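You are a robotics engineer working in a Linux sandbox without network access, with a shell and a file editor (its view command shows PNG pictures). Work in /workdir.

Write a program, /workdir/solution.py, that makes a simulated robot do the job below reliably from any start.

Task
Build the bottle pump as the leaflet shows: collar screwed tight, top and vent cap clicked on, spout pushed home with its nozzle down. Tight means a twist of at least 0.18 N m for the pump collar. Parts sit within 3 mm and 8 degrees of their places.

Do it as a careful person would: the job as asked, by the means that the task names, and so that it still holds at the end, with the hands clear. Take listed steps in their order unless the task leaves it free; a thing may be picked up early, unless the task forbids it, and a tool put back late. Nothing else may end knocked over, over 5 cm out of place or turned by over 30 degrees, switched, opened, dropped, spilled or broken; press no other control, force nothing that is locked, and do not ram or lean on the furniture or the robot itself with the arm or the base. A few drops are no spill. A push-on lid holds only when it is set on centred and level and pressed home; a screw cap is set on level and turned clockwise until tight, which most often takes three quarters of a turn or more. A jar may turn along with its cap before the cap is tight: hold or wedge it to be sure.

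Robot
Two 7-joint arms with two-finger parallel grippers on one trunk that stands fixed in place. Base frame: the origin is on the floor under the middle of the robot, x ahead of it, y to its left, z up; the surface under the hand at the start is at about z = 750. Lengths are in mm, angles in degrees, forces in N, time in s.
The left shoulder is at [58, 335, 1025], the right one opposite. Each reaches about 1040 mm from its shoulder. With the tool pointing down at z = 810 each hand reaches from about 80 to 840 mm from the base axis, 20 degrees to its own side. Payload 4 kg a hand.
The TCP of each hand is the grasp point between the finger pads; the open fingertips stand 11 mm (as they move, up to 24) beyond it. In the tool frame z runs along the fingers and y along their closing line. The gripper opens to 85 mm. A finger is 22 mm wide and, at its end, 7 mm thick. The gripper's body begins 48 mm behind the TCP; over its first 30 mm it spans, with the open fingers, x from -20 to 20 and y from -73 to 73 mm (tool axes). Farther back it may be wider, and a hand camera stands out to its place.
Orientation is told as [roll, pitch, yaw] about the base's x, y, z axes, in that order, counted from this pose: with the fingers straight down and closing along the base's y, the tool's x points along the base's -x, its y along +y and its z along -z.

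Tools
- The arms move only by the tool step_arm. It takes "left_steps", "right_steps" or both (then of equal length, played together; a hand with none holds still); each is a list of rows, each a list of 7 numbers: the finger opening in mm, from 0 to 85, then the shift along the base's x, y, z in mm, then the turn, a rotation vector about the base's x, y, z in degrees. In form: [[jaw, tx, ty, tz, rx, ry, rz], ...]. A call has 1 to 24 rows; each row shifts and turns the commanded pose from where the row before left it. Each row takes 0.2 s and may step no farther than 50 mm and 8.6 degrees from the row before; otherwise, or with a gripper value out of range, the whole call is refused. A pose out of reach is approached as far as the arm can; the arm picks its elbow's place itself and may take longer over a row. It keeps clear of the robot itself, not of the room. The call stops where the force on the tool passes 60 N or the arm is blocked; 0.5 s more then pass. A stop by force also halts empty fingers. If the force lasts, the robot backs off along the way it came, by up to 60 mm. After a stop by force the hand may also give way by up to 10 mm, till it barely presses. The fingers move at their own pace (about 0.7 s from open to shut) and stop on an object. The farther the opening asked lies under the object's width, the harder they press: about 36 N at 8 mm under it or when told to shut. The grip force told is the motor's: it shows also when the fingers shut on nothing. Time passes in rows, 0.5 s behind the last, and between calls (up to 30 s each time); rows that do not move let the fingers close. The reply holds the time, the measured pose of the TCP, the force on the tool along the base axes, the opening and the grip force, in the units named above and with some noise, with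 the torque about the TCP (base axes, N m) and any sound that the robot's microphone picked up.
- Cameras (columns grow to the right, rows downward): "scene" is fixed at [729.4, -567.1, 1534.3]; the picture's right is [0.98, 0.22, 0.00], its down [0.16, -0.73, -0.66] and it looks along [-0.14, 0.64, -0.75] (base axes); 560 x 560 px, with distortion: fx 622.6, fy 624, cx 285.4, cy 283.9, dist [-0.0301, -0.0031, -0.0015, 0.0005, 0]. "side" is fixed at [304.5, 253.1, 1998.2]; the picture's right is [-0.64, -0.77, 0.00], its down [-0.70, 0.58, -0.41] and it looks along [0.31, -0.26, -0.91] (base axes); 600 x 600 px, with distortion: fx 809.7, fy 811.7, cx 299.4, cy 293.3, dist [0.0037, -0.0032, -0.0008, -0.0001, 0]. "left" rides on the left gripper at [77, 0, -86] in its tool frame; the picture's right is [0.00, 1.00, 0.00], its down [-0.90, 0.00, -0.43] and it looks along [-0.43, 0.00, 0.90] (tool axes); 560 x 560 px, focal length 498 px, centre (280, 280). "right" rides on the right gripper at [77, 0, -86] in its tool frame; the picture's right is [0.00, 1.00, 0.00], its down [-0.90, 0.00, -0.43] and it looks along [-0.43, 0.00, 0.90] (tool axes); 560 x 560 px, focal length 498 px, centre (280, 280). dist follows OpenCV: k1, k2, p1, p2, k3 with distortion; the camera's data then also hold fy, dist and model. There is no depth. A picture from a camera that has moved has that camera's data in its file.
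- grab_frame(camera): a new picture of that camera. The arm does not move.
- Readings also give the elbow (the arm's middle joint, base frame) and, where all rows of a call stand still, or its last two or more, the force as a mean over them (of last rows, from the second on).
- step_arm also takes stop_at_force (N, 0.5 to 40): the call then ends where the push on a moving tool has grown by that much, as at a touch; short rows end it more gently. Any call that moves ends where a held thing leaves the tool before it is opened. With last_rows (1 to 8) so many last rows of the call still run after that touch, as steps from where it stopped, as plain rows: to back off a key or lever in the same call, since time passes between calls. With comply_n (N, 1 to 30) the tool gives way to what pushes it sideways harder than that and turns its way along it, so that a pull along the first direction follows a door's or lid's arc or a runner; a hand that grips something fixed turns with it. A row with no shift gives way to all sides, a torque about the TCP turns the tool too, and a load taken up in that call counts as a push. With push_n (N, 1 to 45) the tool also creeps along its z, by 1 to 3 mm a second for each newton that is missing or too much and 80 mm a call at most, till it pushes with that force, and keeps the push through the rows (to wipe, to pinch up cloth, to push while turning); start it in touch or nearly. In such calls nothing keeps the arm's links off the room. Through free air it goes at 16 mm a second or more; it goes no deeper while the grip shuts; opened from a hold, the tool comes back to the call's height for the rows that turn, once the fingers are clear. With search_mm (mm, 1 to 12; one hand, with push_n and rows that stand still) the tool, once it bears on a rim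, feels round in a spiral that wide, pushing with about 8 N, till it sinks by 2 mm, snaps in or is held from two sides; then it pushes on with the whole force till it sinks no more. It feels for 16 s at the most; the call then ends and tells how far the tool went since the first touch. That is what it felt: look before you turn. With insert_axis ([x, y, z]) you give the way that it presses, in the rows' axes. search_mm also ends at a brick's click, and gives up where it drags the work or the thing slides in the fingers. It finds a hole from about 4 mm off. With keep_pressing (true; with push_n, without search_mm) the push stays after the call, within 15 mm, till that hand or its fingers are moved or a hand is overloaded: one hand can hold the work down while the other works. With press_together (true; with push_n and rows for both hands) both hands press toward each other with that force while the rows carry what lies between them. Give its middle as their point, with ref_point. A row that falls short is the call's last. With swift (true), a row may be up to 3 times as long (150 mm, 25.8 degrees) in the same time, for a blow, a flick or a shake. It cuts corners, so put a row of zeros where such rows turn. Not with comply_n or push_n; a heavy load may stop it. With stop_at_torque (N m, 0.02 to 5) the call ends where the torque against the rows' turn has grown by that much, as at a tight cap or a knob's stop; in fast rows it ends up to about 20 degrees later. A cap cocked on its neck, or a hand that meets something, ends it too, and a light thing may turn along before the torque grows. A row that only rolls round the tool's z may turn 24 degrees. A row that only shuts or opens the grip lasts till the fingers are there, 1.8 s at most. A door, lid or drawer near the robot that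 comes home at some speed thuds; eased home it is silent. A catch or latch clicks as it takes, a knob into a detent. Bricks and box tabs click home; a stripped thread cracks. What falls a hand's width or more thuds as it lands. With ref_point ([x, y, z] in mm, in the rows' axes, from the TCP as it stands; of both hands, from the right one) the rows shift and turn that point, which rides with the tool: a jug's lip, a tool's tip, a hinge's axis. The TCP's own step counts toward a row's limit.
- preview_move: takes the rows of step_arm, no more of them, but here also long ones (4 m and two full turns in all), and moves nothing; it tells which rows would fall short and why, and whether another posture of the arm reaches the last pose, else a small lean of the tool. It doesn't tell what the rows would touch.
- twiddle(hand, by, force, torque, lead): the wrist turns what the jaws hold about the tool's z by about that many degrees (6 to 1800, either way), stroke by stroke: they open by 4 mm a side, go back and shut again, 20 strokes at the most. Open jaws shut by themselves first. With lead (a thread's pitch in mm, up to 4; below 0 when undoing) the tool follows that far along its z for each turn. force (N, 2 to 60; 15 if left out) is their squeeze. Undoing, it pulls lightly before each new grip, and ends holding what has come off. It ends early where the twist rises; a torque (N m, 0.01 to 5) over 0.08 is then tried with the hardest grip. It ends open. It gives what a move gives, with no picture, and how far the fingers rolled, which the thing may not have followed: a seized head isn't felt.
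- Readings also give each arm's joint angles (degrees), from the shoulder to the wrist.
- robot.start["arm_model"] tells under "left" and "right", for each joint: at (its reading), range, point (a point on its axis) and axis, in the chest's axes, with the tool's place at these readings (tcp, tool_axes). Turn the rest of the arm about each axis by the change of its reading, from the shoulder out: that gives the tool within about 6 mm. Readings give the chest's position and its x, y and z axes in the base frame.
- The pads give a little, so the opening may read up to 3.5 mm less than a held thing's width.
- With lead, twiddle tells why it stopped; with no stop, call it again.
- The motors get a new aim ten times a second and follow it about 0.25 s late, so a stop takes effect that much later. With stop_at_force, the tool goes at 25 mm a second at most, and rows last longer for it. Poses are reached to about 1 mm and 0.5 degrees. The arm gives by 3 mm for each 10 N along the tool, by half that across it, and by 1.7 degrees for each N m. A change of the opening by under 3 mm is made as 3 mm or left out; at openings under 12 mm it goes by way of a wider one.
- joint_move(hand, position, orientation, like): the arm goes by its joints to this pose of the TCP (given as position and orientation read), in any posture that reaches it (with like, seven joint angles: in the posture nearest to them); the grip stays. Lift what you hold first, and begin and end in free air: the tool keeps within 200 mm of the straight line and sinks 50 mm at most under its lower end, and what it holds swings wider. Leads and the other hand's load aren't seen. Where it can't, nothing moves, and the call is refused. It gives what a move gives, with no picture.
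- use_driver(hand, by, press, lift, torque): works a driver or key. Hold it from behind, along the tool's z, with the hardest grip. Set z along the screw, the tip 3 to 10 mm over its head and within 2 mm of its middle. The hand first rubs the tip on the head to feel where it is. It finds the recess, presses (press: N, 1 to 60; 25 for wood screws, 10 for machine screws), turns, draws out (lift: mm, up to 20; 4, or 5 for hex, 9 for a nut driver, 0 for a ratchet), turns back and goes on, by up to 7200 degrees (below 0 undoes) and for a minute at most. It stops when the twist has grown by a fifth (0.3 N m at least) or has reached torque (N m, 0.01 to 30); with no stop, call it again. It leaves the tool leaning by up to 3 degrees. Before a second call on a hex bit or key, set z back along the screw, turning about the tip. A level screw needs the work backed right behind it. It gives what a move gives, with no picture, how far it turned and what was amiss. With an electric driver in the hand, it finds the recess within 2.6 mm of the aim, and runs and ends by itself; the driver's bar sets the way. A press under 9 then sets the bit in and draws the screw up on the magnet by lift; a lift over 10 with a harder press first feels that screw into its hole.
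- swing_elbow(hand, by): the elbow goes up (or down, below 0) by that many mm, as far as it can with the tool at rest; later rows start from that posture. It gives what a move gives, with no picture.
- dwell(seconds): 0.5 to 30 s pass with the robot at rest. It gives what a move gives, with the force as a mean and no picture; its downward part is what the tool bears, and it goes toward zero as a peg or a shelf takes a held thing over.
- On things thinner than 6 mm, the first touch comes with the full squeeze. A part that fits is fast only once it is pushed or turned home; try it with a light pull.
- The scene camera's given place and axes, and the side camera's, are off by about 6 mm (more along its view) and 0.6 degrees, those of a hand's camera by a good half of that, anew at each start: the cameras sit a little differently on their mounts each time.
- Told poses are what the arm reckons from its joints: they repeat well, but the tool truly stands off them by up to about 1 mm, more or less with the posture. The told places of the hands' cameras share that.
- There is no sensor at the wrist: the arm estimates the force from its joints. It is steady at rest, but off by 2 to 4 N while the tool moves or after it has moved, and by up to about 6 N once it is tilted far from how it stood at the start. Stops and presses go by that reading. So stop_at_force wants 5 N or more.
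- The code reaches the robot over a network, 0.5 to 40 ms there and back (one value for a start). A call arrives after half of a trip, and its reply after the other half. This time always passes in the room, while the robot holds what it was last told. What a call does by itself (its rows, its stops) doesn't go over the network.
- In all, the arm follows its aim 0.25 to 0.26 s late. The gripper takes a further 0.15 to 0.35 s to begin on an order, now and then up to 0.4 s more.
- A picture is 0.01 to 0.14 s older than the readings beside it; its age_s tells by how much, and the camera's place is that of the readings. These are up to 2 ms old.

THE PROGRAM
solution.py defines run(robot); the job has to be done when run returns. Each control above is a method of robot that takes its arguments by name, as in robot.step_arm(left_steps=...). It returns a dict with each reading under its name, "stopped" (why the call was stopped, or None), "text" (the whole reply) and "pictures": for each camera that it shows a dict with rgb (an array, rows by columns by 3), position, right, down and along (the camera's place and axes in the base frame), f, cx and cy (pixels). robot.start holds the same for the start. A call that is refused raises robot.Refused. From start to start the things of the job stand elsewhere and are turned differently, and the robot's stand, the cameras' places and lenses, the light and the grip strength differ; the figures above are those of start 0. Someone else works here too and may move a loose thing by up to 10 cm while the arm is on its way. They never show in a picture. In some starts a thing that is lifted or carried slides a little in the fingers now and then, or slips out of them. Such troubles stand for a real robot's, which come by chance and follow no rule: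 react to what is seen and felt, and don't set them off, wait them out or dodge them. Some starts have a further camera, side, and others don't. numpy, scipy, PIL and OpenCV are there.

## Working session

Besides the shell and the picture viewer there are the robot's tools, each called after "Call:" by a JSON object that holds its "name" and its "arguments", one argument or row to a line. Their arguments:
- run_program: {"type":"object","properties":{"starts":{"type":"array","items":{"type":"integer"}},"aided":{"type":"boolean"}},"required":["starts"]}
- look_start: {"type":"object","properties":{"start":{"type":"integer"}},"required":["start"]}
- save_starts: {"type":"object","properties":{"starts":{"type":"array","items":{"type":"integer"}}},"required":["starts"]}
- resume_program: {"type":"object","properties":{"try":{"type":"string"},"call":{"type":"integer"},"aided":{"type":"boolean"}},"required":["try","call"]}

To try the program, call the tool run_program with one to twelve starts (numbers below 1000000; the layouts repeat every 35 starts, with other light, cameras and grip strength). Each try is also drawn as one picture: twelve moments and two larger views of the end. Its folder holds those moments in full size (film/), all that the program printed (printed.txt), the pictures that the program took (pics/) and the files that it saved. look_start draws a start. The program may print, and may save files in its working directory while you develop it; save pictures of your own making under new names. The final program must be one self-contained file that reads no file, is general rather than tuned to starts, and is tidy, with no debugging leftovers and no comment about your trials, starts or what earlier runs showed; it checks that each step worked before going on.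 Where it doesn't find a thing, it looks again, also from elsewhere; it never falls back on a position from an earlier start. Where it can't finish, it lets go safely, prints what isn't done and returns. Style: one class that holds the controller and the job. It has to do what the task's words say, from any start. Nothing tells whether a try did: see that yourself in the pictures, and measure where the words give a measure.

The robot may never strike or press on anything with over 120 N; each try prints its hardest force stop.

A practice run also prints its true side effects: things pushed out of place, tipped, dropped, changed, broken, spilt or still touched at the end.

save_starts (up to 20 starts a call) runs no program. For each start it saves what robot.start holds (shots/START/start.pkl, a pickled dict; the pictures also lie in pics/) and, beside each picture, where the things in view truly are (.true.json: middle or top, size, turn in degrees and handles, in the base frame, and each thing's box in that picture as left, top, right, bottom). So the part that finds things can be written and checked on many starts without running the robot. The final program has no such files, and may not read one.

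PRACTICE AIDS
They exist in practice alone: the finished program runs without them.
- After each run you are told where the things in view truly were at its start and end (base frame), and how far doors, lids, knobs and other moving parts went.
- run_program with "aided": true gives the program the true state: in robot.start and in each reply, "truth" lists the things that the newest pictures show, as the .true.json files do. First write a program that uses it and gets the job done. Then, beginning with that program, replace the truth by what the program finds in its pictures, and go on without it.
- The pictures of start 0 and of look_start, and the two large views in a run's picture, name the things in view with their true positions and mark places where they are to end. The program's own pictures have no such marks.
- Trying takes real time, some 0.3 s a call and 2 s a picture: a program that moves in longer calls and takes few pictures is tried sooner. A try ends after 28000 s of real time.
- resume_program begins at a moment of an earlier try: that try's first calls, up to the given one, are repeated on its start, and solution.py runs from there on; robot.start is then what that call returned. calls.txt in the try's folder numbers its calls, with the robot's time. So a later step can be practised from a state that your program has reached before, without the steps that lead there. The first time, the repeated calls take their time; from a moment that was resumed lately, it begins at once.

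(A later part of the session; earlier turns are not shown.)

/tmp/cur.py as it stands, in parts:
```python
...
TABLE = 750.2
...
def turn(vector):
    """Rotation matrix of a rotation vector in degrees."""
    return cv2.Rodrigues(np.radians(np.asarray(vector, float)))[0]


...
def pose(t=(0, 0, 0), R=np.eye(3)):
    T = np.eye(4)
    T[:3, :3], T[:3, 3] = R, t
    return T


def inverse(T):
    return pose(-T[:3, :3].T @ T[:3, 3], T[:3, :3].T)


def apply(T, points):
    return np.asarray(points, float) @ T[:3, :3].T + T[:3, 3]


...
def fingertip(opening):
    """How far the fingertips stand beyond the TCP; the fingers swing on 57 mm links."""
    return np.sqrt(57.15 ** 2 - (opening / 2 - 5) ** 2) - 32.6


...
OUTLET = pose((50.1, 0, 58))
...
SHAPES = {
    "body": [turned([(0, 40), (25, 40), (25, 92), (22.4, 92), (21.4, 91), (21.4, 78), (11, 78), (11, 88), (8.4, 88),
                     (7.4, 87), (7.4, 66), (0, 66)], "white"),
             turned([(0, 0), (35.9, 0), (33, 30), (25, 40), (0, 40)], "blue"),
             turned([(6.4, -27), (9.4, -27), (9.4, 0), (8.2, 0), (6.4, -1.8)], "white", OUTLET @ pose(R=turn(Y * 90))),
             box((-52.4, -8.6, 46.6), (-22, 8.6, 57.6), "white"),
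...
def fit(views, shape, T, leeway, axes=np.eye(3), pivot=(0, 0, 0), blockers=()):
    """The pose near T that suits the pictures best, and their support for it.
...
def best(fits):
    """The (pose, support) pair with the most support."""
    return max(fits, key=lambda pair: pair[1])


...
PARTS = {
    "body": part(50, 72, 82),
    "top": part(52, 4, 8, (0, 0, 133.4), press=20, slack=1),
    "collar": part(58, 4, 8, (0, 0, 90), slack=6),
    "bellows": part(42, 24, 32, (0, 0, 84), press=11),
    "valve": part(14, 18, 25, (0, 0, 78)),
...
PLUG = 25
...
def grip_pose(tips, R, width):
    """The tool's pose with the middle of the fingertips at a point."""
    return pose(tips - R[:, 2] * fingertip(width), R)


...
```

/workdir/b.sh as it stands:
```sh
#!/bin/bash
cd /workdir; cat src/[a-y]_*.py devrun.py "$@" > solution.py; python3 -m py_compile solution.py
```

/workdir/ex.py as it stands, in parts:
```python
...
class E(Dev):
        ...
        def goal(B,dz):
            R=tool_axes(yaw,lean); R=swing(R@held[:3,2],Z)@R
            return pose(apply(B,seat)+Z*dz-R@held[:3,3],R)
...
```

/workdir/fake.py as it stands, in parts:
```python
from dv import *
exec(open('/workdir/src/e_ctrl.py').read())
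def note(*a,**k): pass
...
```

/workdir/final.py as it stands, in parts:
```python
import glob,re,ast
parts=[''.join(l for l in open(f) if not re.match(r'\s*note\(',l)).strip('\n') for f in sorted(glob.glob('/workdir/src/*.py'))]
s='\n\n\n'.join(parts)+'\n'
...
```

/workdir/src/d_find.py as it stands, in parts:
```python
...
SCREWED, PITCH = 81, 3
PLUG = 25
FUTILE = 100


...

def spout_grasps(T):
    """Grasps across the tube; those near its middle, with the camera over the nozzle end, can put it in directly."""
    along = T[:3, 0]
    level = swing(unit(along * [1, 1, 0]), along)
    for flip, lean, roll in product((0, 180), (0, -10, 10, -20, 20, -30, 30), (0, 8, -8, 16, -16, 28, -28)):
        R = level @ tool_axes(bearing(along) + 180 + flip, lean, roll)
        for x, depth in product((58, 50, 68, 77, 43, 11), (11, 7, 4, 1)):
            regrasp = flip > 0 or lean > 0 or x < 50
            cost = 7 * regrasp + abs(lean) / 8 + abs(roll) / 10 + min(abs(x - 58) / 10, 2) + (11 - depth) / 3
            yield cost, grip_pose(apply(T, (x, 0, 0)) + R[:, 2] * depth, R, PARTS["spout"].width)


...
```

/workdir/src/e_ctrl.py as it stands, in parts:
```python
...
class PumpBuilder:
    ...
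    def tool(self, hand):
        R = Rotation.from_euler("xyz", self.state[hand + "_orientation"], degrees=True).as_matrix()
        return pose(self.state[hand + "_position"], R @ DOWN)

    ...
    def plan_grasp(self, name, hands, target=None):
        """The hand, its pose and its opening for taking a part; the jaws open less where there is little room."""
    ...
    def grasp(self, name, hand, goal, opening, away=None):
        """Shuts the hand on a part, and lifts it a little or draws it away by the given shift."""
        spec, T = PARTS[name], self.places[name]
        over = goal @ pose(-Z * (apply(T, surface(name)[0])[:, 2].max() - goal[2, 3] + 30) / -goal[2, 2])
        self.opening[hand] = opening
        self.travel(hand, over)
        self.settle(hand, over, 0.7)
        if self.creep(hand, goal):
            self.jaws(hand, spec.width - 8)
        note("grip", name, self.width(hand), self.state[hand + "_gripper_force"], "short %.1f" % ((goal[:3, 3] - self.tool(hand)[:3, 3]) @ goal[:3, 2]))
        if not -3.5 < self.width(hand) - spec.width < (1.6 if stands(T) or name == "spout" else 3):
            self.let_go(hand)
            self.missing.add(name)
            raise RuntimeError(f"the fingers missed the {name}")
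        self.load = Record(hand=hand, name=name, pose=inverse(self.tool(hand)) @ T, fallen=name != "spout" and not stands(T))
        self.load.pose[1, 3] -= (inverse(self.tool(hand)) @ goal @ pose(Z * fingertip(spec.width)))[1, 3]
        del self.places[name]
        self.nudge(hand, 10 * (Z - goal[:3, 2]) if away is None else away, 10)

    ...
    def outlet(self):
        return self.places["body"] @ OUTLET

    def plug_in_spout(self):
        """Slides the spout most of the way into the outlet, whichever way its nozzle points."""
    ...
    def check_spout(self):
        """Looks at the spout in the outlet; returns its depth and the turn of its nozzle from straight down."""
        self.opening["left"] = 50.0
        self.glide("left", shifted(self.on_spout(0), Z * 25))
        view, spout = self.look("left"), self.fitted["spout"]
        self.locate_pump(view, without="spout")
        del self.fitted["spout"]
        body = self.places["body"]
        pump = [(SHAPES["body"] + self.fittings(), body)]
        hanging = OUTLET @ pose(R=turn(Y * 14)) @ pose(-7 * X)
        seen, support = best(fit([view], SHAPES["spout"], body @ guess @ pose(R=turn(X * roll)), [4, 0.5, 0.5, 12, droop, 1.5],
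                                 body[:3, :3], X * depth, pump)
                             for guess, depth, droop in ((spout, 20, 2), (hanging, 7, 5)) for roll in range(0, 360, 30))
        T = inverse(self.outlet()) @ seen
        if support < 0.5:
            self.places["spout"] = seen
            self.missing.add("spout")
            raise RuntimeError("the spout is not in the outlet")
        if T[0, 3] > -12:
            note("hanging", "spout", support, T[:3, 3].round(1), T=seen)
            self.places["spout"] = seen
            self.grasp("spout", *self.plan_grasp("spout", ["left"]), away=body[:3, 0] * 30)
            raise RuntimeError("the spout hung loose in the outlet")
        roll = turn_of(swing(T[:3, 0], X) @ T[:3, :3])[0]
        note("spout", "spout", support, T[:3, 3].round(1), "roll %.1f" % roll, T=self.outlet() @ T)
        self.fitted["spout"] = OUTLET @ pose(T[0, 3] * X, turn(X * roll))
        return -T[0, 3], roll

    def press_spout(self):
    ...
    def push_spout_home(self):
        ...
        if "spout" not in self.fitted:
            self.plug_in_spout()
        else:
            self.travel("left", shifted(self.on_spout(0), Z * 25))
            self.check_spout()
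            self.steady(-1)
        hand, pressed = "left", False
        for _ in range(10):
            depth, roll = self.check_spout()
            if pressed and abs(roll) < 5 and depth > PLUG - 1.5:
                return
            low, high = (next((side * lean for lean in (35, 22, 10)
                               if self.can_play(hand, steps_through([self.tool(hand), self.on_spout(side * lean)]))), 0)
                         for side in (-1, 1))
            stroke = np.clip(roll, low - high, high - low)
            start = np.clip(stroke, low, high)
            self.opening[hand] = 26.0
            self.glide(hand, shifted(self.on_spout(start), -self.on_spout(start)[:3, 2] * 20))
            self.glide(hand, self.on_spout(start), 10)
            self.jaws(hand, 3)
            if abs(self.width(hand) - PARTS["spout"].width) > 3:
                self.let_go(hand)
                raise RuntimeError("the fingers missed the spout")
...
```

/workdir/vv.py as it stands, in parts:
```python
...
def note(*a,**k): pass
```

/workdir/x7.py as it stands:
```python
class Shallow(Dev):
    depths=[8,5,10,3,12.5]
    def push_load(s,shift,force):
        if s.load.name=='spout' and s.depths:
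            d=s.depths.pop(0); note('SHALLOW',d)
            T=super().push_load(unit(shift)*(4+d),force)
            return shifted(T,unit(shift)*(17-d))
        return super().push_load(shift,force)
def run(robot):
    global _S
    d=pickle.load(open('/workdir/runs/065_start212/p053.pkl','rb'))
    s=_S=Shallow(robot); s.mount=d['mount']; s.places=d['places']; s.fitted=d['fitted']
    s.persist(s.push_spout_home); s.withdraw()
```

```bash
cd /workdir && python3 - <<'E'
import glob
def edit(p,pairs):
    s=open(p).read()
    for a,b in pairs:
        assert s.count(a)==1,(s.count(a),a)
        s=s.replace(a,b)
    open(p,'w').write(s)
g=[f for f in glob.glob('src/*.py') if 'def spout_grasps' in open(f).read()][0]
edit(g,[('''    """Grasps across the tube; those near its middle, with the camera over the nozzle end, can put it in directly."""
''','''    """Grasps across the tube; those near its middle, with the camera over the nozzle end, can put it in directly.

    The fingertips should reach well past the tube's axis, or it is squeezed out of them.
    """
'''),
('''        for x, depth in product((58, 50, 68, 77, 43, 11), (11, 7, 4, 1)):
            regrasp = flip > 0 or lean > 0 or x < 50
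            cost = 7 * regrasp + abs(lean) / 8 + abs(roll) / 10 + min(abs(x - 58) / 10, 2) + (11 - depth) / 3
            yield cost, grip_pose(apply(T, (x, 0, 0)) + R[:, 2] * depth, R, PARTS["spout"].width)
''','''        for x, depth in product((58, 50, 68, 77, 43, 11), (11, 8, 6.5, 5, 3.5, 2)):
            tips, regrasp = apply(T, (x, 0, 0)) + R[:, 2] * depth, flip > 0 or lean > 0 or x < 50
            shallow = (11 - depth) / 3 + 1.5 * max(5.5 - depth, 0)
            if tips[2] > TABLE - 1:
                yield (7 * regrasp + abs(lean) / 8 + abs(roll) / 10 + min(abs(x - 58) / 10, 2) + shallow,
                       grip_pose(tips, R, PARTS["spout"].width))
''')])
edit('src/e_ctrl.py',[('''        T = inverse(self.outlet()) @ seen
        if support < 0.5:
            self.places["spout"] = seen
            self.missing.add("spout")
            raise RuntimeError("the spout is not in the outlet")
        if T[0, 3] > -12:
            note("hanging", "spout", support, T[:3, 3].round(1), T=seen)
            self.places["spout"] = seen
            self.grasp("spout", *self.plan_grasp("spout", ["left"]), away=body[:3, 0] * 30)
            raise RuntimeError("the spout hung loose in the outlet")
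''','''        if support < 0.5:
            self.places["spout"] = T
            self.missing.add("spout")
            raise RuntimeError("the spout is not in the outlet")
        T = inverse(self.outlet()) @ T
'''),
('''        seen, support = best(fit([view], SHAPES["spout"], body @ guess @ pose(R=turn(X * roll)), [4, 0.5, 0.5, 12, droop, 1.5],
                                 body[:3, :3], X * depth, pump)
                             for guess, depth, droop in ((spout, 20, 2), (hanging, 7, 5)) for roll in range(0, 360, 30))
''','''        T, support = best(fit([view], SHAPES["spout"], body @ guess @ pose(R=turn(X * roll)), [4, 0.5, 0.5, 12, droop, 1.5],
                              body[:3, :3], X * depth, pump)
                          for guess, depth, droop in ((spout, 20, 2), (hanging, 7, 5)) for roll in range(0, 360, 30))
'''),
('''        self.fitted["spout"] = OUTLET @ pose(T[0, 3] * X, turn(X * roll))
        return -T[0, 3], roll
''','''        self.fitted["spout"] = OUTLET @ (T if -T[0, 3] < HANGING else pose(T[0, 3] * X, turn(X * roll)))
        return -T[0, 3], roll

    def replug_spout(self):
        """Draws out a spout that hangs from the outlet's mouth, and slides it in again."""
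        self.places["spout"] = self.places["body"] @ self.fitted.pop("spout")
        self.grasp("spout", *self.plan_grasp("spout", ["left"]), away=self.outlet()[:3, 0] * 30)
        self.plug_in_spout()
'''),
('''            depth, roll = self.check_spout()
            if pressed and abs(roll) < 5 and depth > PLUG - 1.5:
                return
''','''            depth, roll = self.check_spout()
            if pressed and abs(roll) < 5 and depth > PLUG - 1.5:
                return
            if depth < HANGING:
                self.replug_spout()
                continue
''')])
g=[f for f in glob.glob('src/*.py') if '\nPLUG = 25' in open(f).read()][0]
edit(g,[('\nPLUG = 25\n','\nPLUG, HANGING = 25, 12  # the spout is home at the one depth, and droops at less than the other\n')])
edit('src/e_ctrl.py',[('''"short %.1f" % ((goal[:3, 3] - self.tool(hand)[:3, 3]) @ goal[:3, 2]))''','''"short %.1f" % ((goal[:3, 3] - self.tool(hand)[:3, 3]) @ goal[:3, 2]), "tips %.1f" % (apply(self.tool(hand), Z * fingertip(spec.width))[2] - TABLE), "axis %.1f" % (apply(T, (58, 0, 0))[2] - TABLE))''')])
E
sed -i 's/depths=\[8,5,10,3,12.5\]/depths=[8,10,4,12.5,3]/; s/    s.persist(s.push_spout_home); s.withdraw()/    with suppress(RuntimeError): s.persist(s.push_spout_home)\n    s.withdraw()/' x7.py; ./b.sh x7.py
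```

```text
(no output)
```

Call:
{"name": "resume_program", "arguments": {
  "try": "065_start212",
  "call": 494,
  "aided": true
}}

```text
start 212: the program ran to its end; ended at 1080 s after 303 calls; force stops 0; side effects: none; picture: runs/067_start212/film.png
truly, at the start (base frame, mm): pump body middle [581.0, -53.0, 801.0], turned 49.0 degrees; pump valve middle [594.0, 113.0, 771.0], turned -25.0 degrees; pump spring middle [726.0, 15.0, 775.0], turned -93.0 degrees; spring cap middle [690.0, 230.0, 763.0], turned 156.0 degrees; pump bellows middle [669.0, 154.0, 784.0], turned -62.0 degrees; pump spout middle [791.0, 235.0, 760.0], turned -117.0 degrees; vent cap middle [506.0, 48.0, 759.0], turned -20.0 degrees; pump collar middle [697.0, -214.0, 764.0], turned -163.0 degrees; pump top middle [565.0, -174.0, 767.0], turned -47.0 degrees; pump kit tray middle [662.0, 9.0, 773.0], turned -92.0 degrees
truly, at the end (base frame, mm): pump body middle [429.0, 2.0, 796.0], turned 78.0 degrees; pump bellows middle [429.0, 3.0, 863.0], turned -92.0 degrees; pump spout middle [446.0, 81.0, 794.0], turned 78.0 degrees; vent cap middle [420.0, -40.0, 817.0], turned 90.0 degrees; pump collar middle [429.0, 3.0, 840.0], turned 165.0 degrees; pump top middle [429.0, 3.0, 896.0], turned -21.0 degrees
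[99 p13 787s] TROUBLE the spout is not in the outlet
Trying again because the spout is not in the outlet.
[207 p28 940s] TROUBLE the spout is not in the outlet
Trying again because the spout is not in the outlet.
```

```bash
cd /workdir && sed 's/ \+/ /g; s/\[ /[/g' runs/067_start212/log.txt | grep -v -e carry -e 'pump body' -e 'inspect spout' -e 'changed by as much' -e steady -e bear | cut -c1-140
```

```text
[13 p2 672s] choose left cost 12.0 gap 3.2 yaw 62 tilt 8
[22 p4 696s] both spout err [-0.5 -1. 1.3] tilt 69/70
[23 p4 696s] choose left cost 12.6 gap 2.6 yaw 62 tilt 8
[31 p4 718s] grip spout 11.90 16.80 short -0.4 tips 14.4 axis 16.2
[33 p4 719s] choose left cost 3.3 gap 30.9 yaw -100 tilt 10
[38 p5 728s] load spout 0.67 [1. -1.6 -0.2] err [-1.2 -0.2 0.1] tilt 77/79
[41 p6 730s] load spout 0.69 [-0.2 -0.1 0. ] err [-0.4 -0.7 0.6] tilt 78/79
[45 p6 734s] SHALLOW 8
[46 p6 735s] plug [-16.9 0.6 -0.3] [-0.7 -0.9 0.3]
[50 p7 738s] spout spout 0.79 [-7.8 0.3 0.8] roll -79.4 err [-1.4 -0.6 0.3] tilt 80/76
[51 p7 738s] choose left cost 1.3 gap 5.6 yaw -99 tilt 8
[58 p7 750s] grip spout 11.60 17.10 short 0.2 tips 40.3 axis 50.9
[60 p7 751s] choose left cost 1.5 gap 11.8 yaw -98 tilt 1
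[64 p8 753s] load spout 0.70 [-0.3 -0.2 0.1] err [-0.6 -0.7 0.2] tilt 80/77
[67 p9 755s] load spout 0.70 [0. -0.1 0.8] err [-1.3 -1.2 0.3] tilt 79/77
[71 p9 759s] SHALLOW 10
[72 p9 760s] plug [-17.3 0.5 -0.7] [0.3 0.1 0.3]
[76 p10 764s] spout spout 0.77 [-8.8 -0. 0.6] roll -76.2 err [-1.2 -1.2 -0.2] tilt 76/74
[77 p10 764s] choose left cost 1.3 gap 5.6 yaw -99 tilt 6
[81 p10 772s] grip spout 11.60 19.40 short 0.7 tips 42.0 axis 52.2
[83 p10 774s] choose left cost 1.6 gap 12.4 yaw -98 tilt 2
[87 p11 777s] load spout 0.70 [-0.4 0.5 -0.3] err [-0.3 -1.2 -0. ] tilt 75/72
[90 p12 779s] load spout 0.69 [-0. -0.7 0.2] err [-0.7 -1.5 -0.4] tilt 74/72
[94 p12 783s] SHALLOW 4
[95 p12 784s] plug [-16.7 0.2 -0.4] [-0.7 -1.9 1.1]
[99 p13 787s] TROUBLE the spout is not in the outlet
[112 p15 807s] search spout 0.52 err [-0.9 -0.8 -0.7] tilt 92/95
[120 p17 818s] both spout err [-0.5 -0.4 -0.1] tilt 92/95
[121 p17 818s] choose left cost 7.5 gap 2.5 yaw -80 tilt 3
[125 p17 833s] grip spout 11.60 19.00 short -0.6 tips 2.5 axis 8.1
[127 p17 834s] choose left cost 2.9 gap 3.4 yaw -135 tilt 0
[131 p17 844s] laid spout -0.20 ([746.0, 776.0], 45.0)
[151 p21 869s] both spout err [-0.7 0. -0.7] tilt 92/95
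[152 p21 869s] choose left cost 6.7 gap 2.1 yaw -134 tilt 3
[158 p21 886s] grip spout 11.90 16.90 short -0.5 tips 2.1 axis 7.6
[160 p21 887s] choose left cost 3.6 gap 14.1 yaw -103 tilt 2
[164 p22 891s] load spout 0.64 [-0.9 -0.5 2. ] err [-1.7 -0.8 -1.4] tilt 92/97
[167 p23 893s] load spout 0.66 [0. -0.1 -0.4] err [-1.1 -1.7 -1.3] tilt 93/97
[168 p23 894s] SHALLOW 12.50
[169 p23 896s] plug [-17.8 -0.1 -1.2] [-1.7 1.1 0.4]
[173 p24 899s] spout spout 0.77 [-12.3 -0.3 0.3] roll 95.1 err [-1.2 -1. 0.8] tilt 95/90
[184 p25 915s] spout spout 0.79 [-11.1 -0.1 0.4] roll 18.0 err [-1.1 -1.3 -0.3] tilt 18/17
[185 p25 915s] choose left cost 2.8 gap 5.6 yaw -103 tilt 17
[189 p25 924s] grip spout 11.90 18.60 short -0.2 tips 43.6 axis 54.2
[191 p25 926s] choose left cost 3.5 gap 11.4 yaw -101 tilt 1
[195 p26 930s] load spout 0.72 [-0.8 -0.5 1.3] err [-0.6 -0.8 -0.5] tilt 35/35
[198 p27 932s] load spout 0.72 [-0. 0.2 -0.2] err [-1.1 -0.9 -0.7] tilt 35/35
[202 p27 935s] SHALLOW 3
[203 p27 936s] plug [-17.2 -0.2 -0.4] [0.4 -0.7 0.9]
[207 p28 940s] TROUBLE the spout is not in the outlet
[220 p30 960s] search spout 0.53 err [-0.4 -0.9 -1.9] tilt 92/95
[239 p34 989s] both spout err [-0.2 -0.7 -0.3] tilt 92/95
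[240 p34 989s] choose left cost 7.5 gap 2.3 yaw -89 tilt 3
[247 p34 1009s] grip spout 11.90 17.80 short -0.3 tips 2.5 axis 7.8
[249 p34 1010s] choose left cost 4.7 gap 16.2 yaw -103 tilt 17
[253 p35 1014s] load spout 0.67 [-1.2 -0.6 1.7] err [-0.7 -0.8 -0.5] tilt 76/80
[256 p36 1016s] load spout 0.68 [0.2 0.1 -0.1] err [-1.2 -1.1 -0.6] tilt 76/80
[261 p36 1022s] plug [-16.6 -0.1 -0.3] [0.7 0.2 -1.5]
[265 p37 1025s] spout spout 0.77 [-16.8 0.1 0.1] roll 81.2 err [-1.4 -0.7 0.1] tilt 81/79
[276 p38 1040s] spout spout 0.79 [-16.4 0.1 1.2] roll -0.1 err [-1.3 -1. -0.8] tilt 5/4
[297 p39 1066s] spout spout 0.77 [-25.6 -0.3 0.7] roll 0.1 err [-1.1 -0.4 1.1] tilt 1/2
```

```bash
cd /workdir && python3 final.py && python3 -m py_compile solution.py && wc -l solution.py && grep -n -E "note\(|pickle|open\(|truth|imwrite|savez" solution.py | head
```

```text
unused attrs set()
1825 lines; longest [126, 126, 127, 127, 128, 128, 128, 128, 128, 128, 129, 130] over 130: 0
1825 solution.py
```

```bash
cd /workdir && cp solution.py final_068.py && cp -r src src_bak12 && sed -n 1,420p solution.py
```

```text
"""Builds the bottle pump with two arms, guided by the cameras on the hands.

Parts are found by colour and placed by fitting the edges of their shapes to the pictures. The body is stood between
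the arms, and the other parts go on in the leaflet's order; the right hand steadies the pump wherever force is needed.
Poses are 4 x 4 matrices in the base frame; lengths are in mm and angles in degrees.
"""
from contextlib import suppress
from functools import lru_cache, partial
from heapq import heapify, heappop, heappush
from itertools import product
from types import SimpleNamespace as Record

import cv2
import numpy as np
from scipy.optimize import least_squares
from scipy.spatial import KDTree
from scipy.spatial.transform import Rotation

X, Y, Z = np.eye(3)
DOWN = np.diag([-1.0, 1.0, -1.0])
TABLE = 750.2
WORKSPACE = ((200, -550), (1000, 650))


# ------------------------------------------------------------------ geometry

def unit(v):
    return v / (np.linalg.norm(v, axis=-1, keepdims=True) + 1e-12)


def turn(vector):
    """Rotation matrix of a rotation vector in degrees."""
    return cv2.Rodrigues(np.radians(np.asarray(vector, float)))[0]


def turn_of(R):
    return Rotation.from_matrix(R).as_rotvec(degrees=True)


def angle(a, b):
    return np.degrees(np.arccos(np.clip(unit(a) @ unit(b), -1, 1)))


def swing(a, b):
    """The least rotation that takes direction a to direction b."""
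    return turn(unit(np.cross(a, b)) * angle(a, b))


def bearing(v):
    return np.degrees(np.arctan2(v[1], v[0]))


def wrap(degrees):
    return (degrees + 180) % 360 - 180


def pose(t=(0, 0, 0), R=np.eye(3)):
    T = np.eye(4)
    T[:3, :3], T[:3, 3] = R, t
    return T


def inverse(T):
    return pose(-T[:3, :3].T @ T[:3, 3], T[:3, :3].T)


def apply(T, points):
    return np.asarray(points, float) @ T[:3, :3].T + T[:3, 3]


def shifted(T, by):
    return pose(T[:3, 3] + by, T[:3, :3])


def upright(T):
    """The pose stood straight on the table."""
    return pose(np.r_[T[:2, 3], TABLE], turn(Z * bearing(T[:3, 0])))


def tool_axes(yaw, lean=0.0, roll=0.0):
    """Fingers down and the camera toward -x, then rolled, leaned about the closing line and yawed."""
    return turn(Z * yaw) @ turn(Y * lean) @ turn(X * roll) @ DOWN


def fingertip(opening):
    """How far the fingertips stand beyond the TCP; the fingers swing on 57 mm links."""
    return np.sqrt(57.15 ** 2 - (opening / 2 - 5) ** 2) - 32.6


# -------------------------------------------------------------------- shapes
# A shape is a list of solids (turned profiles and boxes), each with its own frame and colour.

CELL = 0.2


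def turned(profile, colour, frame=pose(), ends=True):
    """Solid of revolution about z; the closed (r, z) profile runs counter-clockwise."""
    p = np.array(profile, float)
    low = np.array([0, p[:, 1].min() - 1])
    size = ((p.max(0) + 1 - low) / CELL).astype(int) + 2
    grid = np.zeros(size[::-1], np.uint8)
    cv2.fillPoly(grid, [np.round((p - low) / CELL * 16).astype(np.int32)], 1, shift=4)
    grid = cv2.erode(grid, np.ones((3, 3), np.uint8)).astype(bool)
    return Record(profile=p, low=low, grid=grid, colour=colour, frame=frame, ends=ends, wire=None)


def rod(radius, z0, z1, colour, frame=pose(), ends=True):
    return turned([(0, z0), (radius, z0), (radius, z1), (0, z1)], colour, frame, ends)


def box(low, high, colour, frame=pose()):
    return Record(profile=None, low=np.minimum(low, high), high=np.maximum(low, high), colour=colour, frame=frame, wire=None)


def coil():
    """The spring: a tube to the fingers, seven turns of wire to the eye."""
    solid = turned([(12.5, 0), (14.2, 0), (14.2, 40), (12.5, 40)], "wire")
    t = np.linspace(0, 7, 421)
    solid.wire = np.c_[13.05 * np.cos(2 * np.pi * t), 13.05 * np.sin(2 * np.pi * t),
                       np.interp(t, [0, 1, 6, 7], [0.8, 2.4, 37.6, 39.2])]
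    solid.grid[:] = False
    return solid


def contains(solid, points):
    q = apply(inverse(solid.frame), points)
    if solid.profile is None:
        return np.all((q > solid.low + CELL) & (q < solid.high - CELL), axis=-1)
    rows, cols = solid.grid.shape
    i = np.clip((q[..., 2] - solid.low[1]) / CELL + 0.5, 0, rows - 1).astype(int)
    j = np.minimum(np.hypot(q[..., 0], q[..., 1]) / CELL + 0.5, cols - 1).astype(int)
    return solid.grid[i, j]


def solid_edges(solid, eye, gap):
    """Points and tangents on the outlines and sharp creases that a solid shows to the eye."""
    points, tangents = [np.zeros((0, 3))], [np.zeros((0, 3))]

    def line(a, b):
        n = int(np.linalg.norm(b - a) / gap)
        points.append(a + np.outer((np.arange(n) + 0.5) / max(n, 1), b - a))
        tangents.append(np.tile(unit(b - a), (n, 1)))

    eye = apply(inverse(solid.frame), eye)
    if solid.wire is not None:
        every = slice(None, None, int(gap) + 1)
        core, run = solid.wire[every], unit(np.gradient(solid.wire, axis=0))[every]
        points += [core + s * unit(np.cross(run, eye - core)) for s in (-0.8, 0.8)]
        tangents += [run, run]
    elif solid.profile is None:
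        for k in range(3):
            for first in (solid.low, solid.high):
                for second in (solid.low, solid.high):
                    a = np.roll([solid.low[k], first[(k + 1) % 3], second[(k + 2) % 3]], k).astype(float)
                    line(a, a + np.eye(3)[k] * (solid.high - solid.low)[k])
    else:
        p = solid.profile
        run = unit(np.roll(p, -1, 0) - p)
        normal = np.c_[run[:, 1], -run[:, 0]]
        rho, phi = np.hypot(eye[0], eye[1]) + 1e-9, np.arctan2(eye[1], eye[0])
        for k, (r, z) in enumerate(p):
            if r == 0:
                continue
            if solid.ends:
                th = np.linspace(0, 2 * np.pi, int(2 * np.pi * r / gap) + 6, endpoint=False)
                before, after = (n[0] * (rho * np.cos(th - phi) - r) + n[1] * (eye[2] - z) > 0
                                 for n in (normal[k - 1], normal[k]))
                th = th[(before != after) | (before & after & (run[k - 1] @ run[k] < 0.72))]
                points.append(np.c_[r * np.cos(th), r * np.sin(th), np.full(len(th), z)])
                tangents.append(np.c_[-np.sin(th), np.cos(th), np.zeros(len(th))])
            if normal[k, 0] > 0.1:
                c = (r - normal[k, 1] * (eye[2] - z) / normal[k, 0]) / rho
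                if abs(c) < 1:
                    for th in (phi + np.arccos(c), phi - np.arccos(c)):
                        line(*(np.array([a * np.cos(th), a * np.sin(th), b]) for a, b in (p[k], p[(k + 1) % len(p)])))
    return apply(solid.frame, np.vstack(points)), np.vstack(tangents) @ solid.frame[:3, :3].T


def solid_points(solid, gap):
    """Points all over the surface of a solid."""
    if solid.profile is None:
        spans = [np.linspace(a, b, int((b - a) / gap) + 2) for a, b in zip(solid.low, solid.high)]
        return apply(solid.frame, np.stack(np.meshgrid(*spans), -1).reshape(-1, 3))
    rings = []
    for a, b in zip(solid.profile, np.roll(solid.profile, -1, 0)):
        for r, z in np.linspace(a, b, int(np.linalg.norm(b - a) / gap) + 1, endpoint=False):
            th = np.linspace(0, 2 * np.pi, int(2 * np.pi * r / gap) + 1, endpoint=False)
            rings.append(np.c_[r * np.cos(th), r * np.sin(th), np.full(len(th), z)])
    return apply(solid.frame, np.vstack(rings))


def painted_points(shape, gap=2.0):
    """Surface points of a shape, and their colours."""
    clouds = [solid_points(solid, gap) for solid in shape]
    return np.vstack(clouds), np.repeat([solid.colour for solid in shape], [len(c) for c in clouds])


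@lru_cache(None)
def surface(name, gap=2.0):
    return painted_points(SHAPES[name], gap)


@lru_cache(None)
def finger_shape(opening):
    """The two pads first, then boxes round the fingers and knuckles behind them."""
    a, tip = opening / 2, fingertip(opening)
    return [box((-w, s * (a + y0), tip - z0), (w, s * (a + y1), tip - z1), "dark")
            for w, y0, y1, z0, z1 in ((11, 0, 7.5, 37.5, 0), (8, 7, 15, 40, 5), (14, 2, 24, 48, 35), (20, 2, 45, 75, 42))
            for s in (-1, 1)]


def spout_shape():
    """The plug's end is the origin; the tube runs along x and the nozzle points along -z."""
    along_x = pose(R=turn(Y * 90))
    bend = [np.array([91 + 11.5 * np.sin(a), 0, 11.5 * (np.cos(a) - 1)]) for a in np.radians([0, 30, 60, 90])]
    return ([rod(5.9, 0, 91, "white", along_x), rod(9, 25, 31, "blue", along_x),
             turned([(0, -34), (5.5, -34), (7.5, -29), (7.5, -19.5), (0, -19.5)], "blue", pose((102.5, 0, 0))),
             rod(5.9, -20, -11.5, "white", pose((102.5, 0, 0)), False)]
            + [rod(5.9, -1, np.linalg.norm(b - a) + 1, "white", pose(a, swing(Z, b - a)), False)
               for a, b in zip(bend, bend[1:])])


OUTLET = pose((50.1, 0, 58))
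TRAY_FLOOR = 4.8
PEG = np.array([-44.0, 0.0, 58.0])
SHAPES = {
    "body": [turned([(0, 40), (25, 40), (25, 92), (22.4, 92), (21.4, 91), (21.4, 78), (11, 78), (11, 88), (8.4, 88),
                     (7.4, 87), (7.4, 66), (0, 66)], "white"),
             turned([(0, 0), (35.9, 0), (33, 30), (25, 40), (0, 40)], "blue"),
             turned([(6.4, -27), (9.4, -27), (9.4, 0), (8.2, 0), (6.4, -1.8)], "white", OUTLET @ pose(R=turn(Y * 90))),
             box((-52.4, -8.6, 46.6), (-22, 8.6, 57.6), "white"),
             rod(4, 0, 7, "white", pose(PEG))],
    "vent cap": [turned([(0, 9), (4.2, 9), (4.2, 0), (7.9, 0), (7.9, 16), (6.5, 18), (0, 18)], "orange")],
    "valve": [turned([(0, 0), (5.62, 0), (7, 1.4), (7, 11.4), (4.9, 11.4), (4.9, 20.2), (7, 20.2), (7, 31),
                      (6.05, 32), (0, 32)], "green")],
    "spring": [coil()],
    "spring cap": [turned([(0, 0), (9.8, 0), (11.3, 1.5), (11.3, 6), (15, 6), (15, 14.2), (13.5, 16), (0, 16)], "dark")],
    "bellows": [turned([(0, 48), (17, 48), (17, 0), (21, 0), (21, 6), (24.5, 6), (24.5, 9), (20.5, 9), (21, 49),
                        (20, 50), (8, 50), (8, 56.8), (6.8, 58), (0, 58)], "white")],
    "collar": [turned([(25.5, 0), (29, 0), (29, 16.6), (27.6, 18), (22.3, 18), (22.3, 15), (25.5, 15)], "blue")],
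    "top": [turned([(0, 8), (8.2, 8), (8.2, 1.2), (9.4, 0), (26, 0), (26, 16), (24.9, 19), (22.2, 22.5), (12, 23.5),
                    (0, 24)], "blue")],
    "spout": spout_shape(),
    "tray": [box((-260, -120, 0), (260, 120, TRAY_FLOOR), "grey")]
            + [box((-246, s * 117, 0), (246, s * 120, 9.7), "grey") for s in (-1, 1)]
            + [box((s * 257, -106, 0), (s * 260, 106, 9.7), "grey") for s in (-1, 1)]
            + [box((x - 3.5, 59.5, 0), (x + 3.5, 83, 45.7), "grey") for x in (-207, -140)]
            + [turned([(7.3, 0), (11.5, 0), (11.5, 17), (7.3, 17)], "grey", pose((-205, -75, 0)))],
    "leaflet": [box((-210, 0, 0), (210, 1, 328), "white", pose(R=turn(X * -36)))],
}


# -------------------------------------------------------------------- vision

def make_view(picture, mount, tool, opening):
    """A hand camera's picture with its pose (corrected by mount), edge maps and the fingers in front of it."""
    told = pose(picture["position"], np.array([picture["right"], picture["down"], picture["along"]]).T)
    image = cv2.GaussianBlur(picture["rgb"].astype(np.float32), (0, 0), 0.7)
    image *= 100 / max(np.median(image), 10)
    return Record(image=image, camera=told @ mount, f=picture["f"], centre=np.array([picture["cx"], picture["cy"]]) - 0.5,
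                  tool=tool, blockers=[(finger_shape(round(opening, 1)), tool)], maps={})


def project(view, points):
    q = (points - view.camera[:3, 3]) @ view.camera[:3, :3]
    return view.centre + view.f * q[..., :2] / np.maximum(q[..., 2:], 1)


def in_frame(view, uv, margin=3):
    return np.all((uv > margin) & (uv < np.array(view.image.shape[1::-1]) - 1 - margin), axis=-1)


def sample(image, uv):
    flat = uv.reshape(-1, 2).astype(np.float32)
    n = len(flat)
    flat = np.vstack([flat, np.zeros((-n % 1024 + 1024, 2), np.float32)]).reshape(-1, 1024, 2)
    out = cv2.remap(image, flat, None, cv2.INTER_LINEAR, borderMode=cv2.BORDER_REPLICATE)
    return out.reshape(-1, *image.shape[2:])[:n].reshape(*uv.shape[:-1], *image.shape[2:])


def hidden(points, eye, blockers):
    """Which points have one of the (shape, pose) blockers between them and the eye."""
    steps = np.r_[np.arange(0.6, 6, 0.6), np.arange(6, 100, 1.5)]
    rays = points[:, None] + unit(eye - points)[:, None] * steps[:, None]
    result = np.zeros(len(points), bool)
    for shape, T in blockers:
        local = apply(inverse(T), rays)
        for solid in shape:
            result |= contains(solid, local).any(1)
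    return result


def visible_edges(view, shape, T, pixels=5.0, blockers=()):
    """Edge points of a shape at pose T that the view sees, in the shape's frame, and their picture normals."""
    eye = view.camera[:3, 3]
    gap = pixels * np.linalg.norm(eye - T[:3, 3]) / view.f
    found = [solid_edges(solid, apply(inverse(T), eye), gap) for solid in shape]
    points, tangents = (np.vstack(arrays) for arrays in zip(*found))
    world = apply(T, points)
    uv = project(view, world)
    along = project(view, apply(T, points + 0.1 * tangents)) - uv
    keep = in_frame(view, uv)
    keep[keep] = ~hidden(world[keep], eye, [(shape, T)] + view.blockers + list(blockers))
    return points[keep], unit(along[keep])[:, ::-1] * [1, -1]


def edge_map(view, blur):
    """Colour structure tensor of the picture, relative to the local brightness."""
    if blur not in view.maps:
        level = np.log(cv2.GaussianBlur(view.image, (0, 0), 0.8) + 12)
        gx, gy = (cv2.Sobel(level, cv2.CV_32F, *d, scale=1 / 8) for d in ((1, 0), (0, 1)))
        tensor = np.dstack([(gx * gx).sum(2), (gx * gy).sum(2), (gy * gy).sum(2)])
        size = np.sqrt(tensor[..., 0] + tensor[..., 2])
        floor = max(3 * np.median(size), 0.02)
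        tensor /= (size ** 2 + floor ** 2)[..., None]
        view.maps[blur] = cv2.GaussianBlur(np.dstack([tensor[..., 0] - tensor[..., 2], 2 * tensor[..., 1]]), (0, 0), blur)
    return view.maps[blur]


def edge_agreement(view, uv, normals, blur):
    """From -1 to 1: how clearly the picture has edges at these places, lying across these normals."""
    m = sample(edge_map(view, blur), uv)
    return (m[..., 0] * (normals[:, 0] ** 2 - normals[:, 1] ** 2)
            + m[..., 1] * 2 * normals[:, 0] * normals[:, 1]) * in_frame(view, uv)


def moved(T, p, axes, centre):
    """T shifted by p[:3] along the axes and turned by p[3:] about them, round the centre."""
    R = turn(axes @ p[3:])
    return pose(centre - R @ centre + axes @ p[:3], R) @ T


def hunt(views, shape, T, leeway, axes, centre, blockers):
    """A random search, from blurred to sharp, for the pose near T at which the edges agree best."""
    random, scale = np.random.default_rng(0), views[-1].f / np.linalg.norm(centre - views[-1].camera[:3, 3])
    mean, scatter, found = np.zeros(6), np.diag(leeway), T
    for blur in (1.8, 1.4, 1.1, 0.8, 0.6, 0.5):
        tries = mean + random.normal(size=(400, 6)) @ scatter
        turns = Rotation.from_rotvec(tries[:, 3:] @ axes.T, degrees=True).as_matrix().transpose(0, 2, 1)
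        score, count = 0, 1e-9
        for view in views:
            points, normals = visible_edges(view, shape, found, 8, blockers)
            points = (apply(T, points) - centre) @ turns + (centre + tries[:, :3] @ axes.T)[:, None]
            score += edge_agreement(view, project(view, points), normals, max(round(blur * scale), 1.2)).sum(1)
            count += len(normals)
        elite = tries[np.argsort(0.002 * ((tries / (leeway + 1e-6)) ** 2).sum(1) - score / count)[:30]]
        mean = elite.mean(0)
        scatter, found = np.linalg.qr((elite - mean) / 4.5)[1], moved(T, mean, axes, centre)
    return found


def nearest_edges(view, uv, normals, reach):
    """For each place: the offset along its normal to the likeliest edge, and how strong that is (0 to 1)."""
    offsets = np.arange(-reach - 1, reach + 1.01, 0.5)
    lines = uv[:, None] + normals[:, None] * offsets[:, None]
    side = normals[:, None, ::-1] * [1, -1]
    profile = sum(sample(view.image, lines + k * side) for k in (-1.5, 0, 1.5)) / 3
    slope = np.linalg.norm(profile[:, 2:] - profile[:, :-2], axis=2) / (profile.mean((1, 2))[:, None] + 15)
    a, b, c = slope[:, :-2], slope[:, 1:-1], slope[:, 2:]
    strength = b ** 2 / (b ** 2 + 0.05 ** 2) * (b >= a) * (b > c)
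    k = np.argmax(strength * np.sqrt(b) * np.exp(-0.5 * (offsets[2:-2] / (0.7 * reach)) ** 2), axis=1)
    a, b, c, strength = (v[np.arange(len(uv)), k] for v in (a, b, c, strength))
    return offsets[2:-2][k] + 0.25 * np.clip((a - c) / np.minimum(a - 2 * b + c, -1e-9), -1, 1), strength


def adjust(groups, spread, reaches=(5, 4, 3, 2, 2)):
    """Robust least squares of model edges against picture edges.

    Each group is (view, shape, place, blockers); place(p) gives the shape's pose for parameters p, which
    have the prior spreads given. Returns p and the share of the model's edges that the pictures bear out.
    """
    spread = np.maximum(np.asarray(spread, float), 1e-6)
    p, support = np.zeros(len(spread)), 0.0
    for reach in reaches:
        rows, gaps, strengths = [], [], []
        for view, shape, place, blockers in groups:
            points, normals = visible_edges(view, shape, place(p), blockers=blockers)
            uv = project(view, apply(place(p), points))
            gap, strength = nearest_edges(view, uv, normals, reach)
            rows.append(np.stack([((project(view, apply(place(p + 0.01 * e), points)) - uv) * normals).sum(1) / 0.01
                                  for e in np.eye(len(p))], 1))
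            gaps.append(gap)
            strengths.append(strength)
        J, gap, strength = np.vstack(rows), np.concatenate(gaps), np.concatenate(strengths)
        if len(gap) < 12:
            return p, 0.0
        step = np.zeros(len(p))
        for scale in (reach, reach / 2, reach / 3, reach / 3):
            weight = 0.5 * strength / (1 + ((gap - J @ step) / scale) ** 2) ** 2
            step = np.linalg.solve(J.T * weight @ J + np.diag(spread ** -2), J.T * weight @ gap - p / spread ** 2)
        p = p + step
        support = np.mean(strength * np.exp(-0.5 * (gap - J @ step) ** 2))
    return p, support


def fit(views, shape, T, leeway, axes=np.eye(3), pivot=(0, 0, 0), blockers=()):
    """The pose near T that suits the pictures best, and their support for it.

    leeway: the likely shifts along the axes (mm) and turns about them (degrees); pivot: in the shape's frame.
    """
    leeway = np.array(leeway, float)
    T = hunt(views, shape, T, leeway, axes, apply(T, pivot), blockers)
    place = partial(moved, T, axes=axes, centre=apply(T, pivot))
    p, support = adjust([(view, shape, place, blockers) for view in views], np.minimum(leeway, 5))
    return place(p), support


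def fit_mount(views, shape, T):
    """The correction of the camera's mount, the shape's pose and the support, from views of it standing near T."""
    told, mark = [view.camera for view in views], Z * 70
    seen = [project(view, apply(fit([view], shape, T, [7, 7, 4, 0, 0, 3])[0], mark)) for view in views]

    def misfit(p):
        gaps = [project(view, apply(T, mark) + np.r_[p[3:], 0] - view.camera[:3, :3] @ p[:3]) - uv
                for view, uv in zip(views, seen)]
        return np.r_[np.concatenate(gaps) / 2, p / 5]

    p = least_squares(misfit, np.zeros(5), loss="soft_l1").x
    mount, T = pose(p[:3]), shifted(T, np.r_[p[3:], 0])
    for reach in (7, 5, 4, 3, 2, 2):
```

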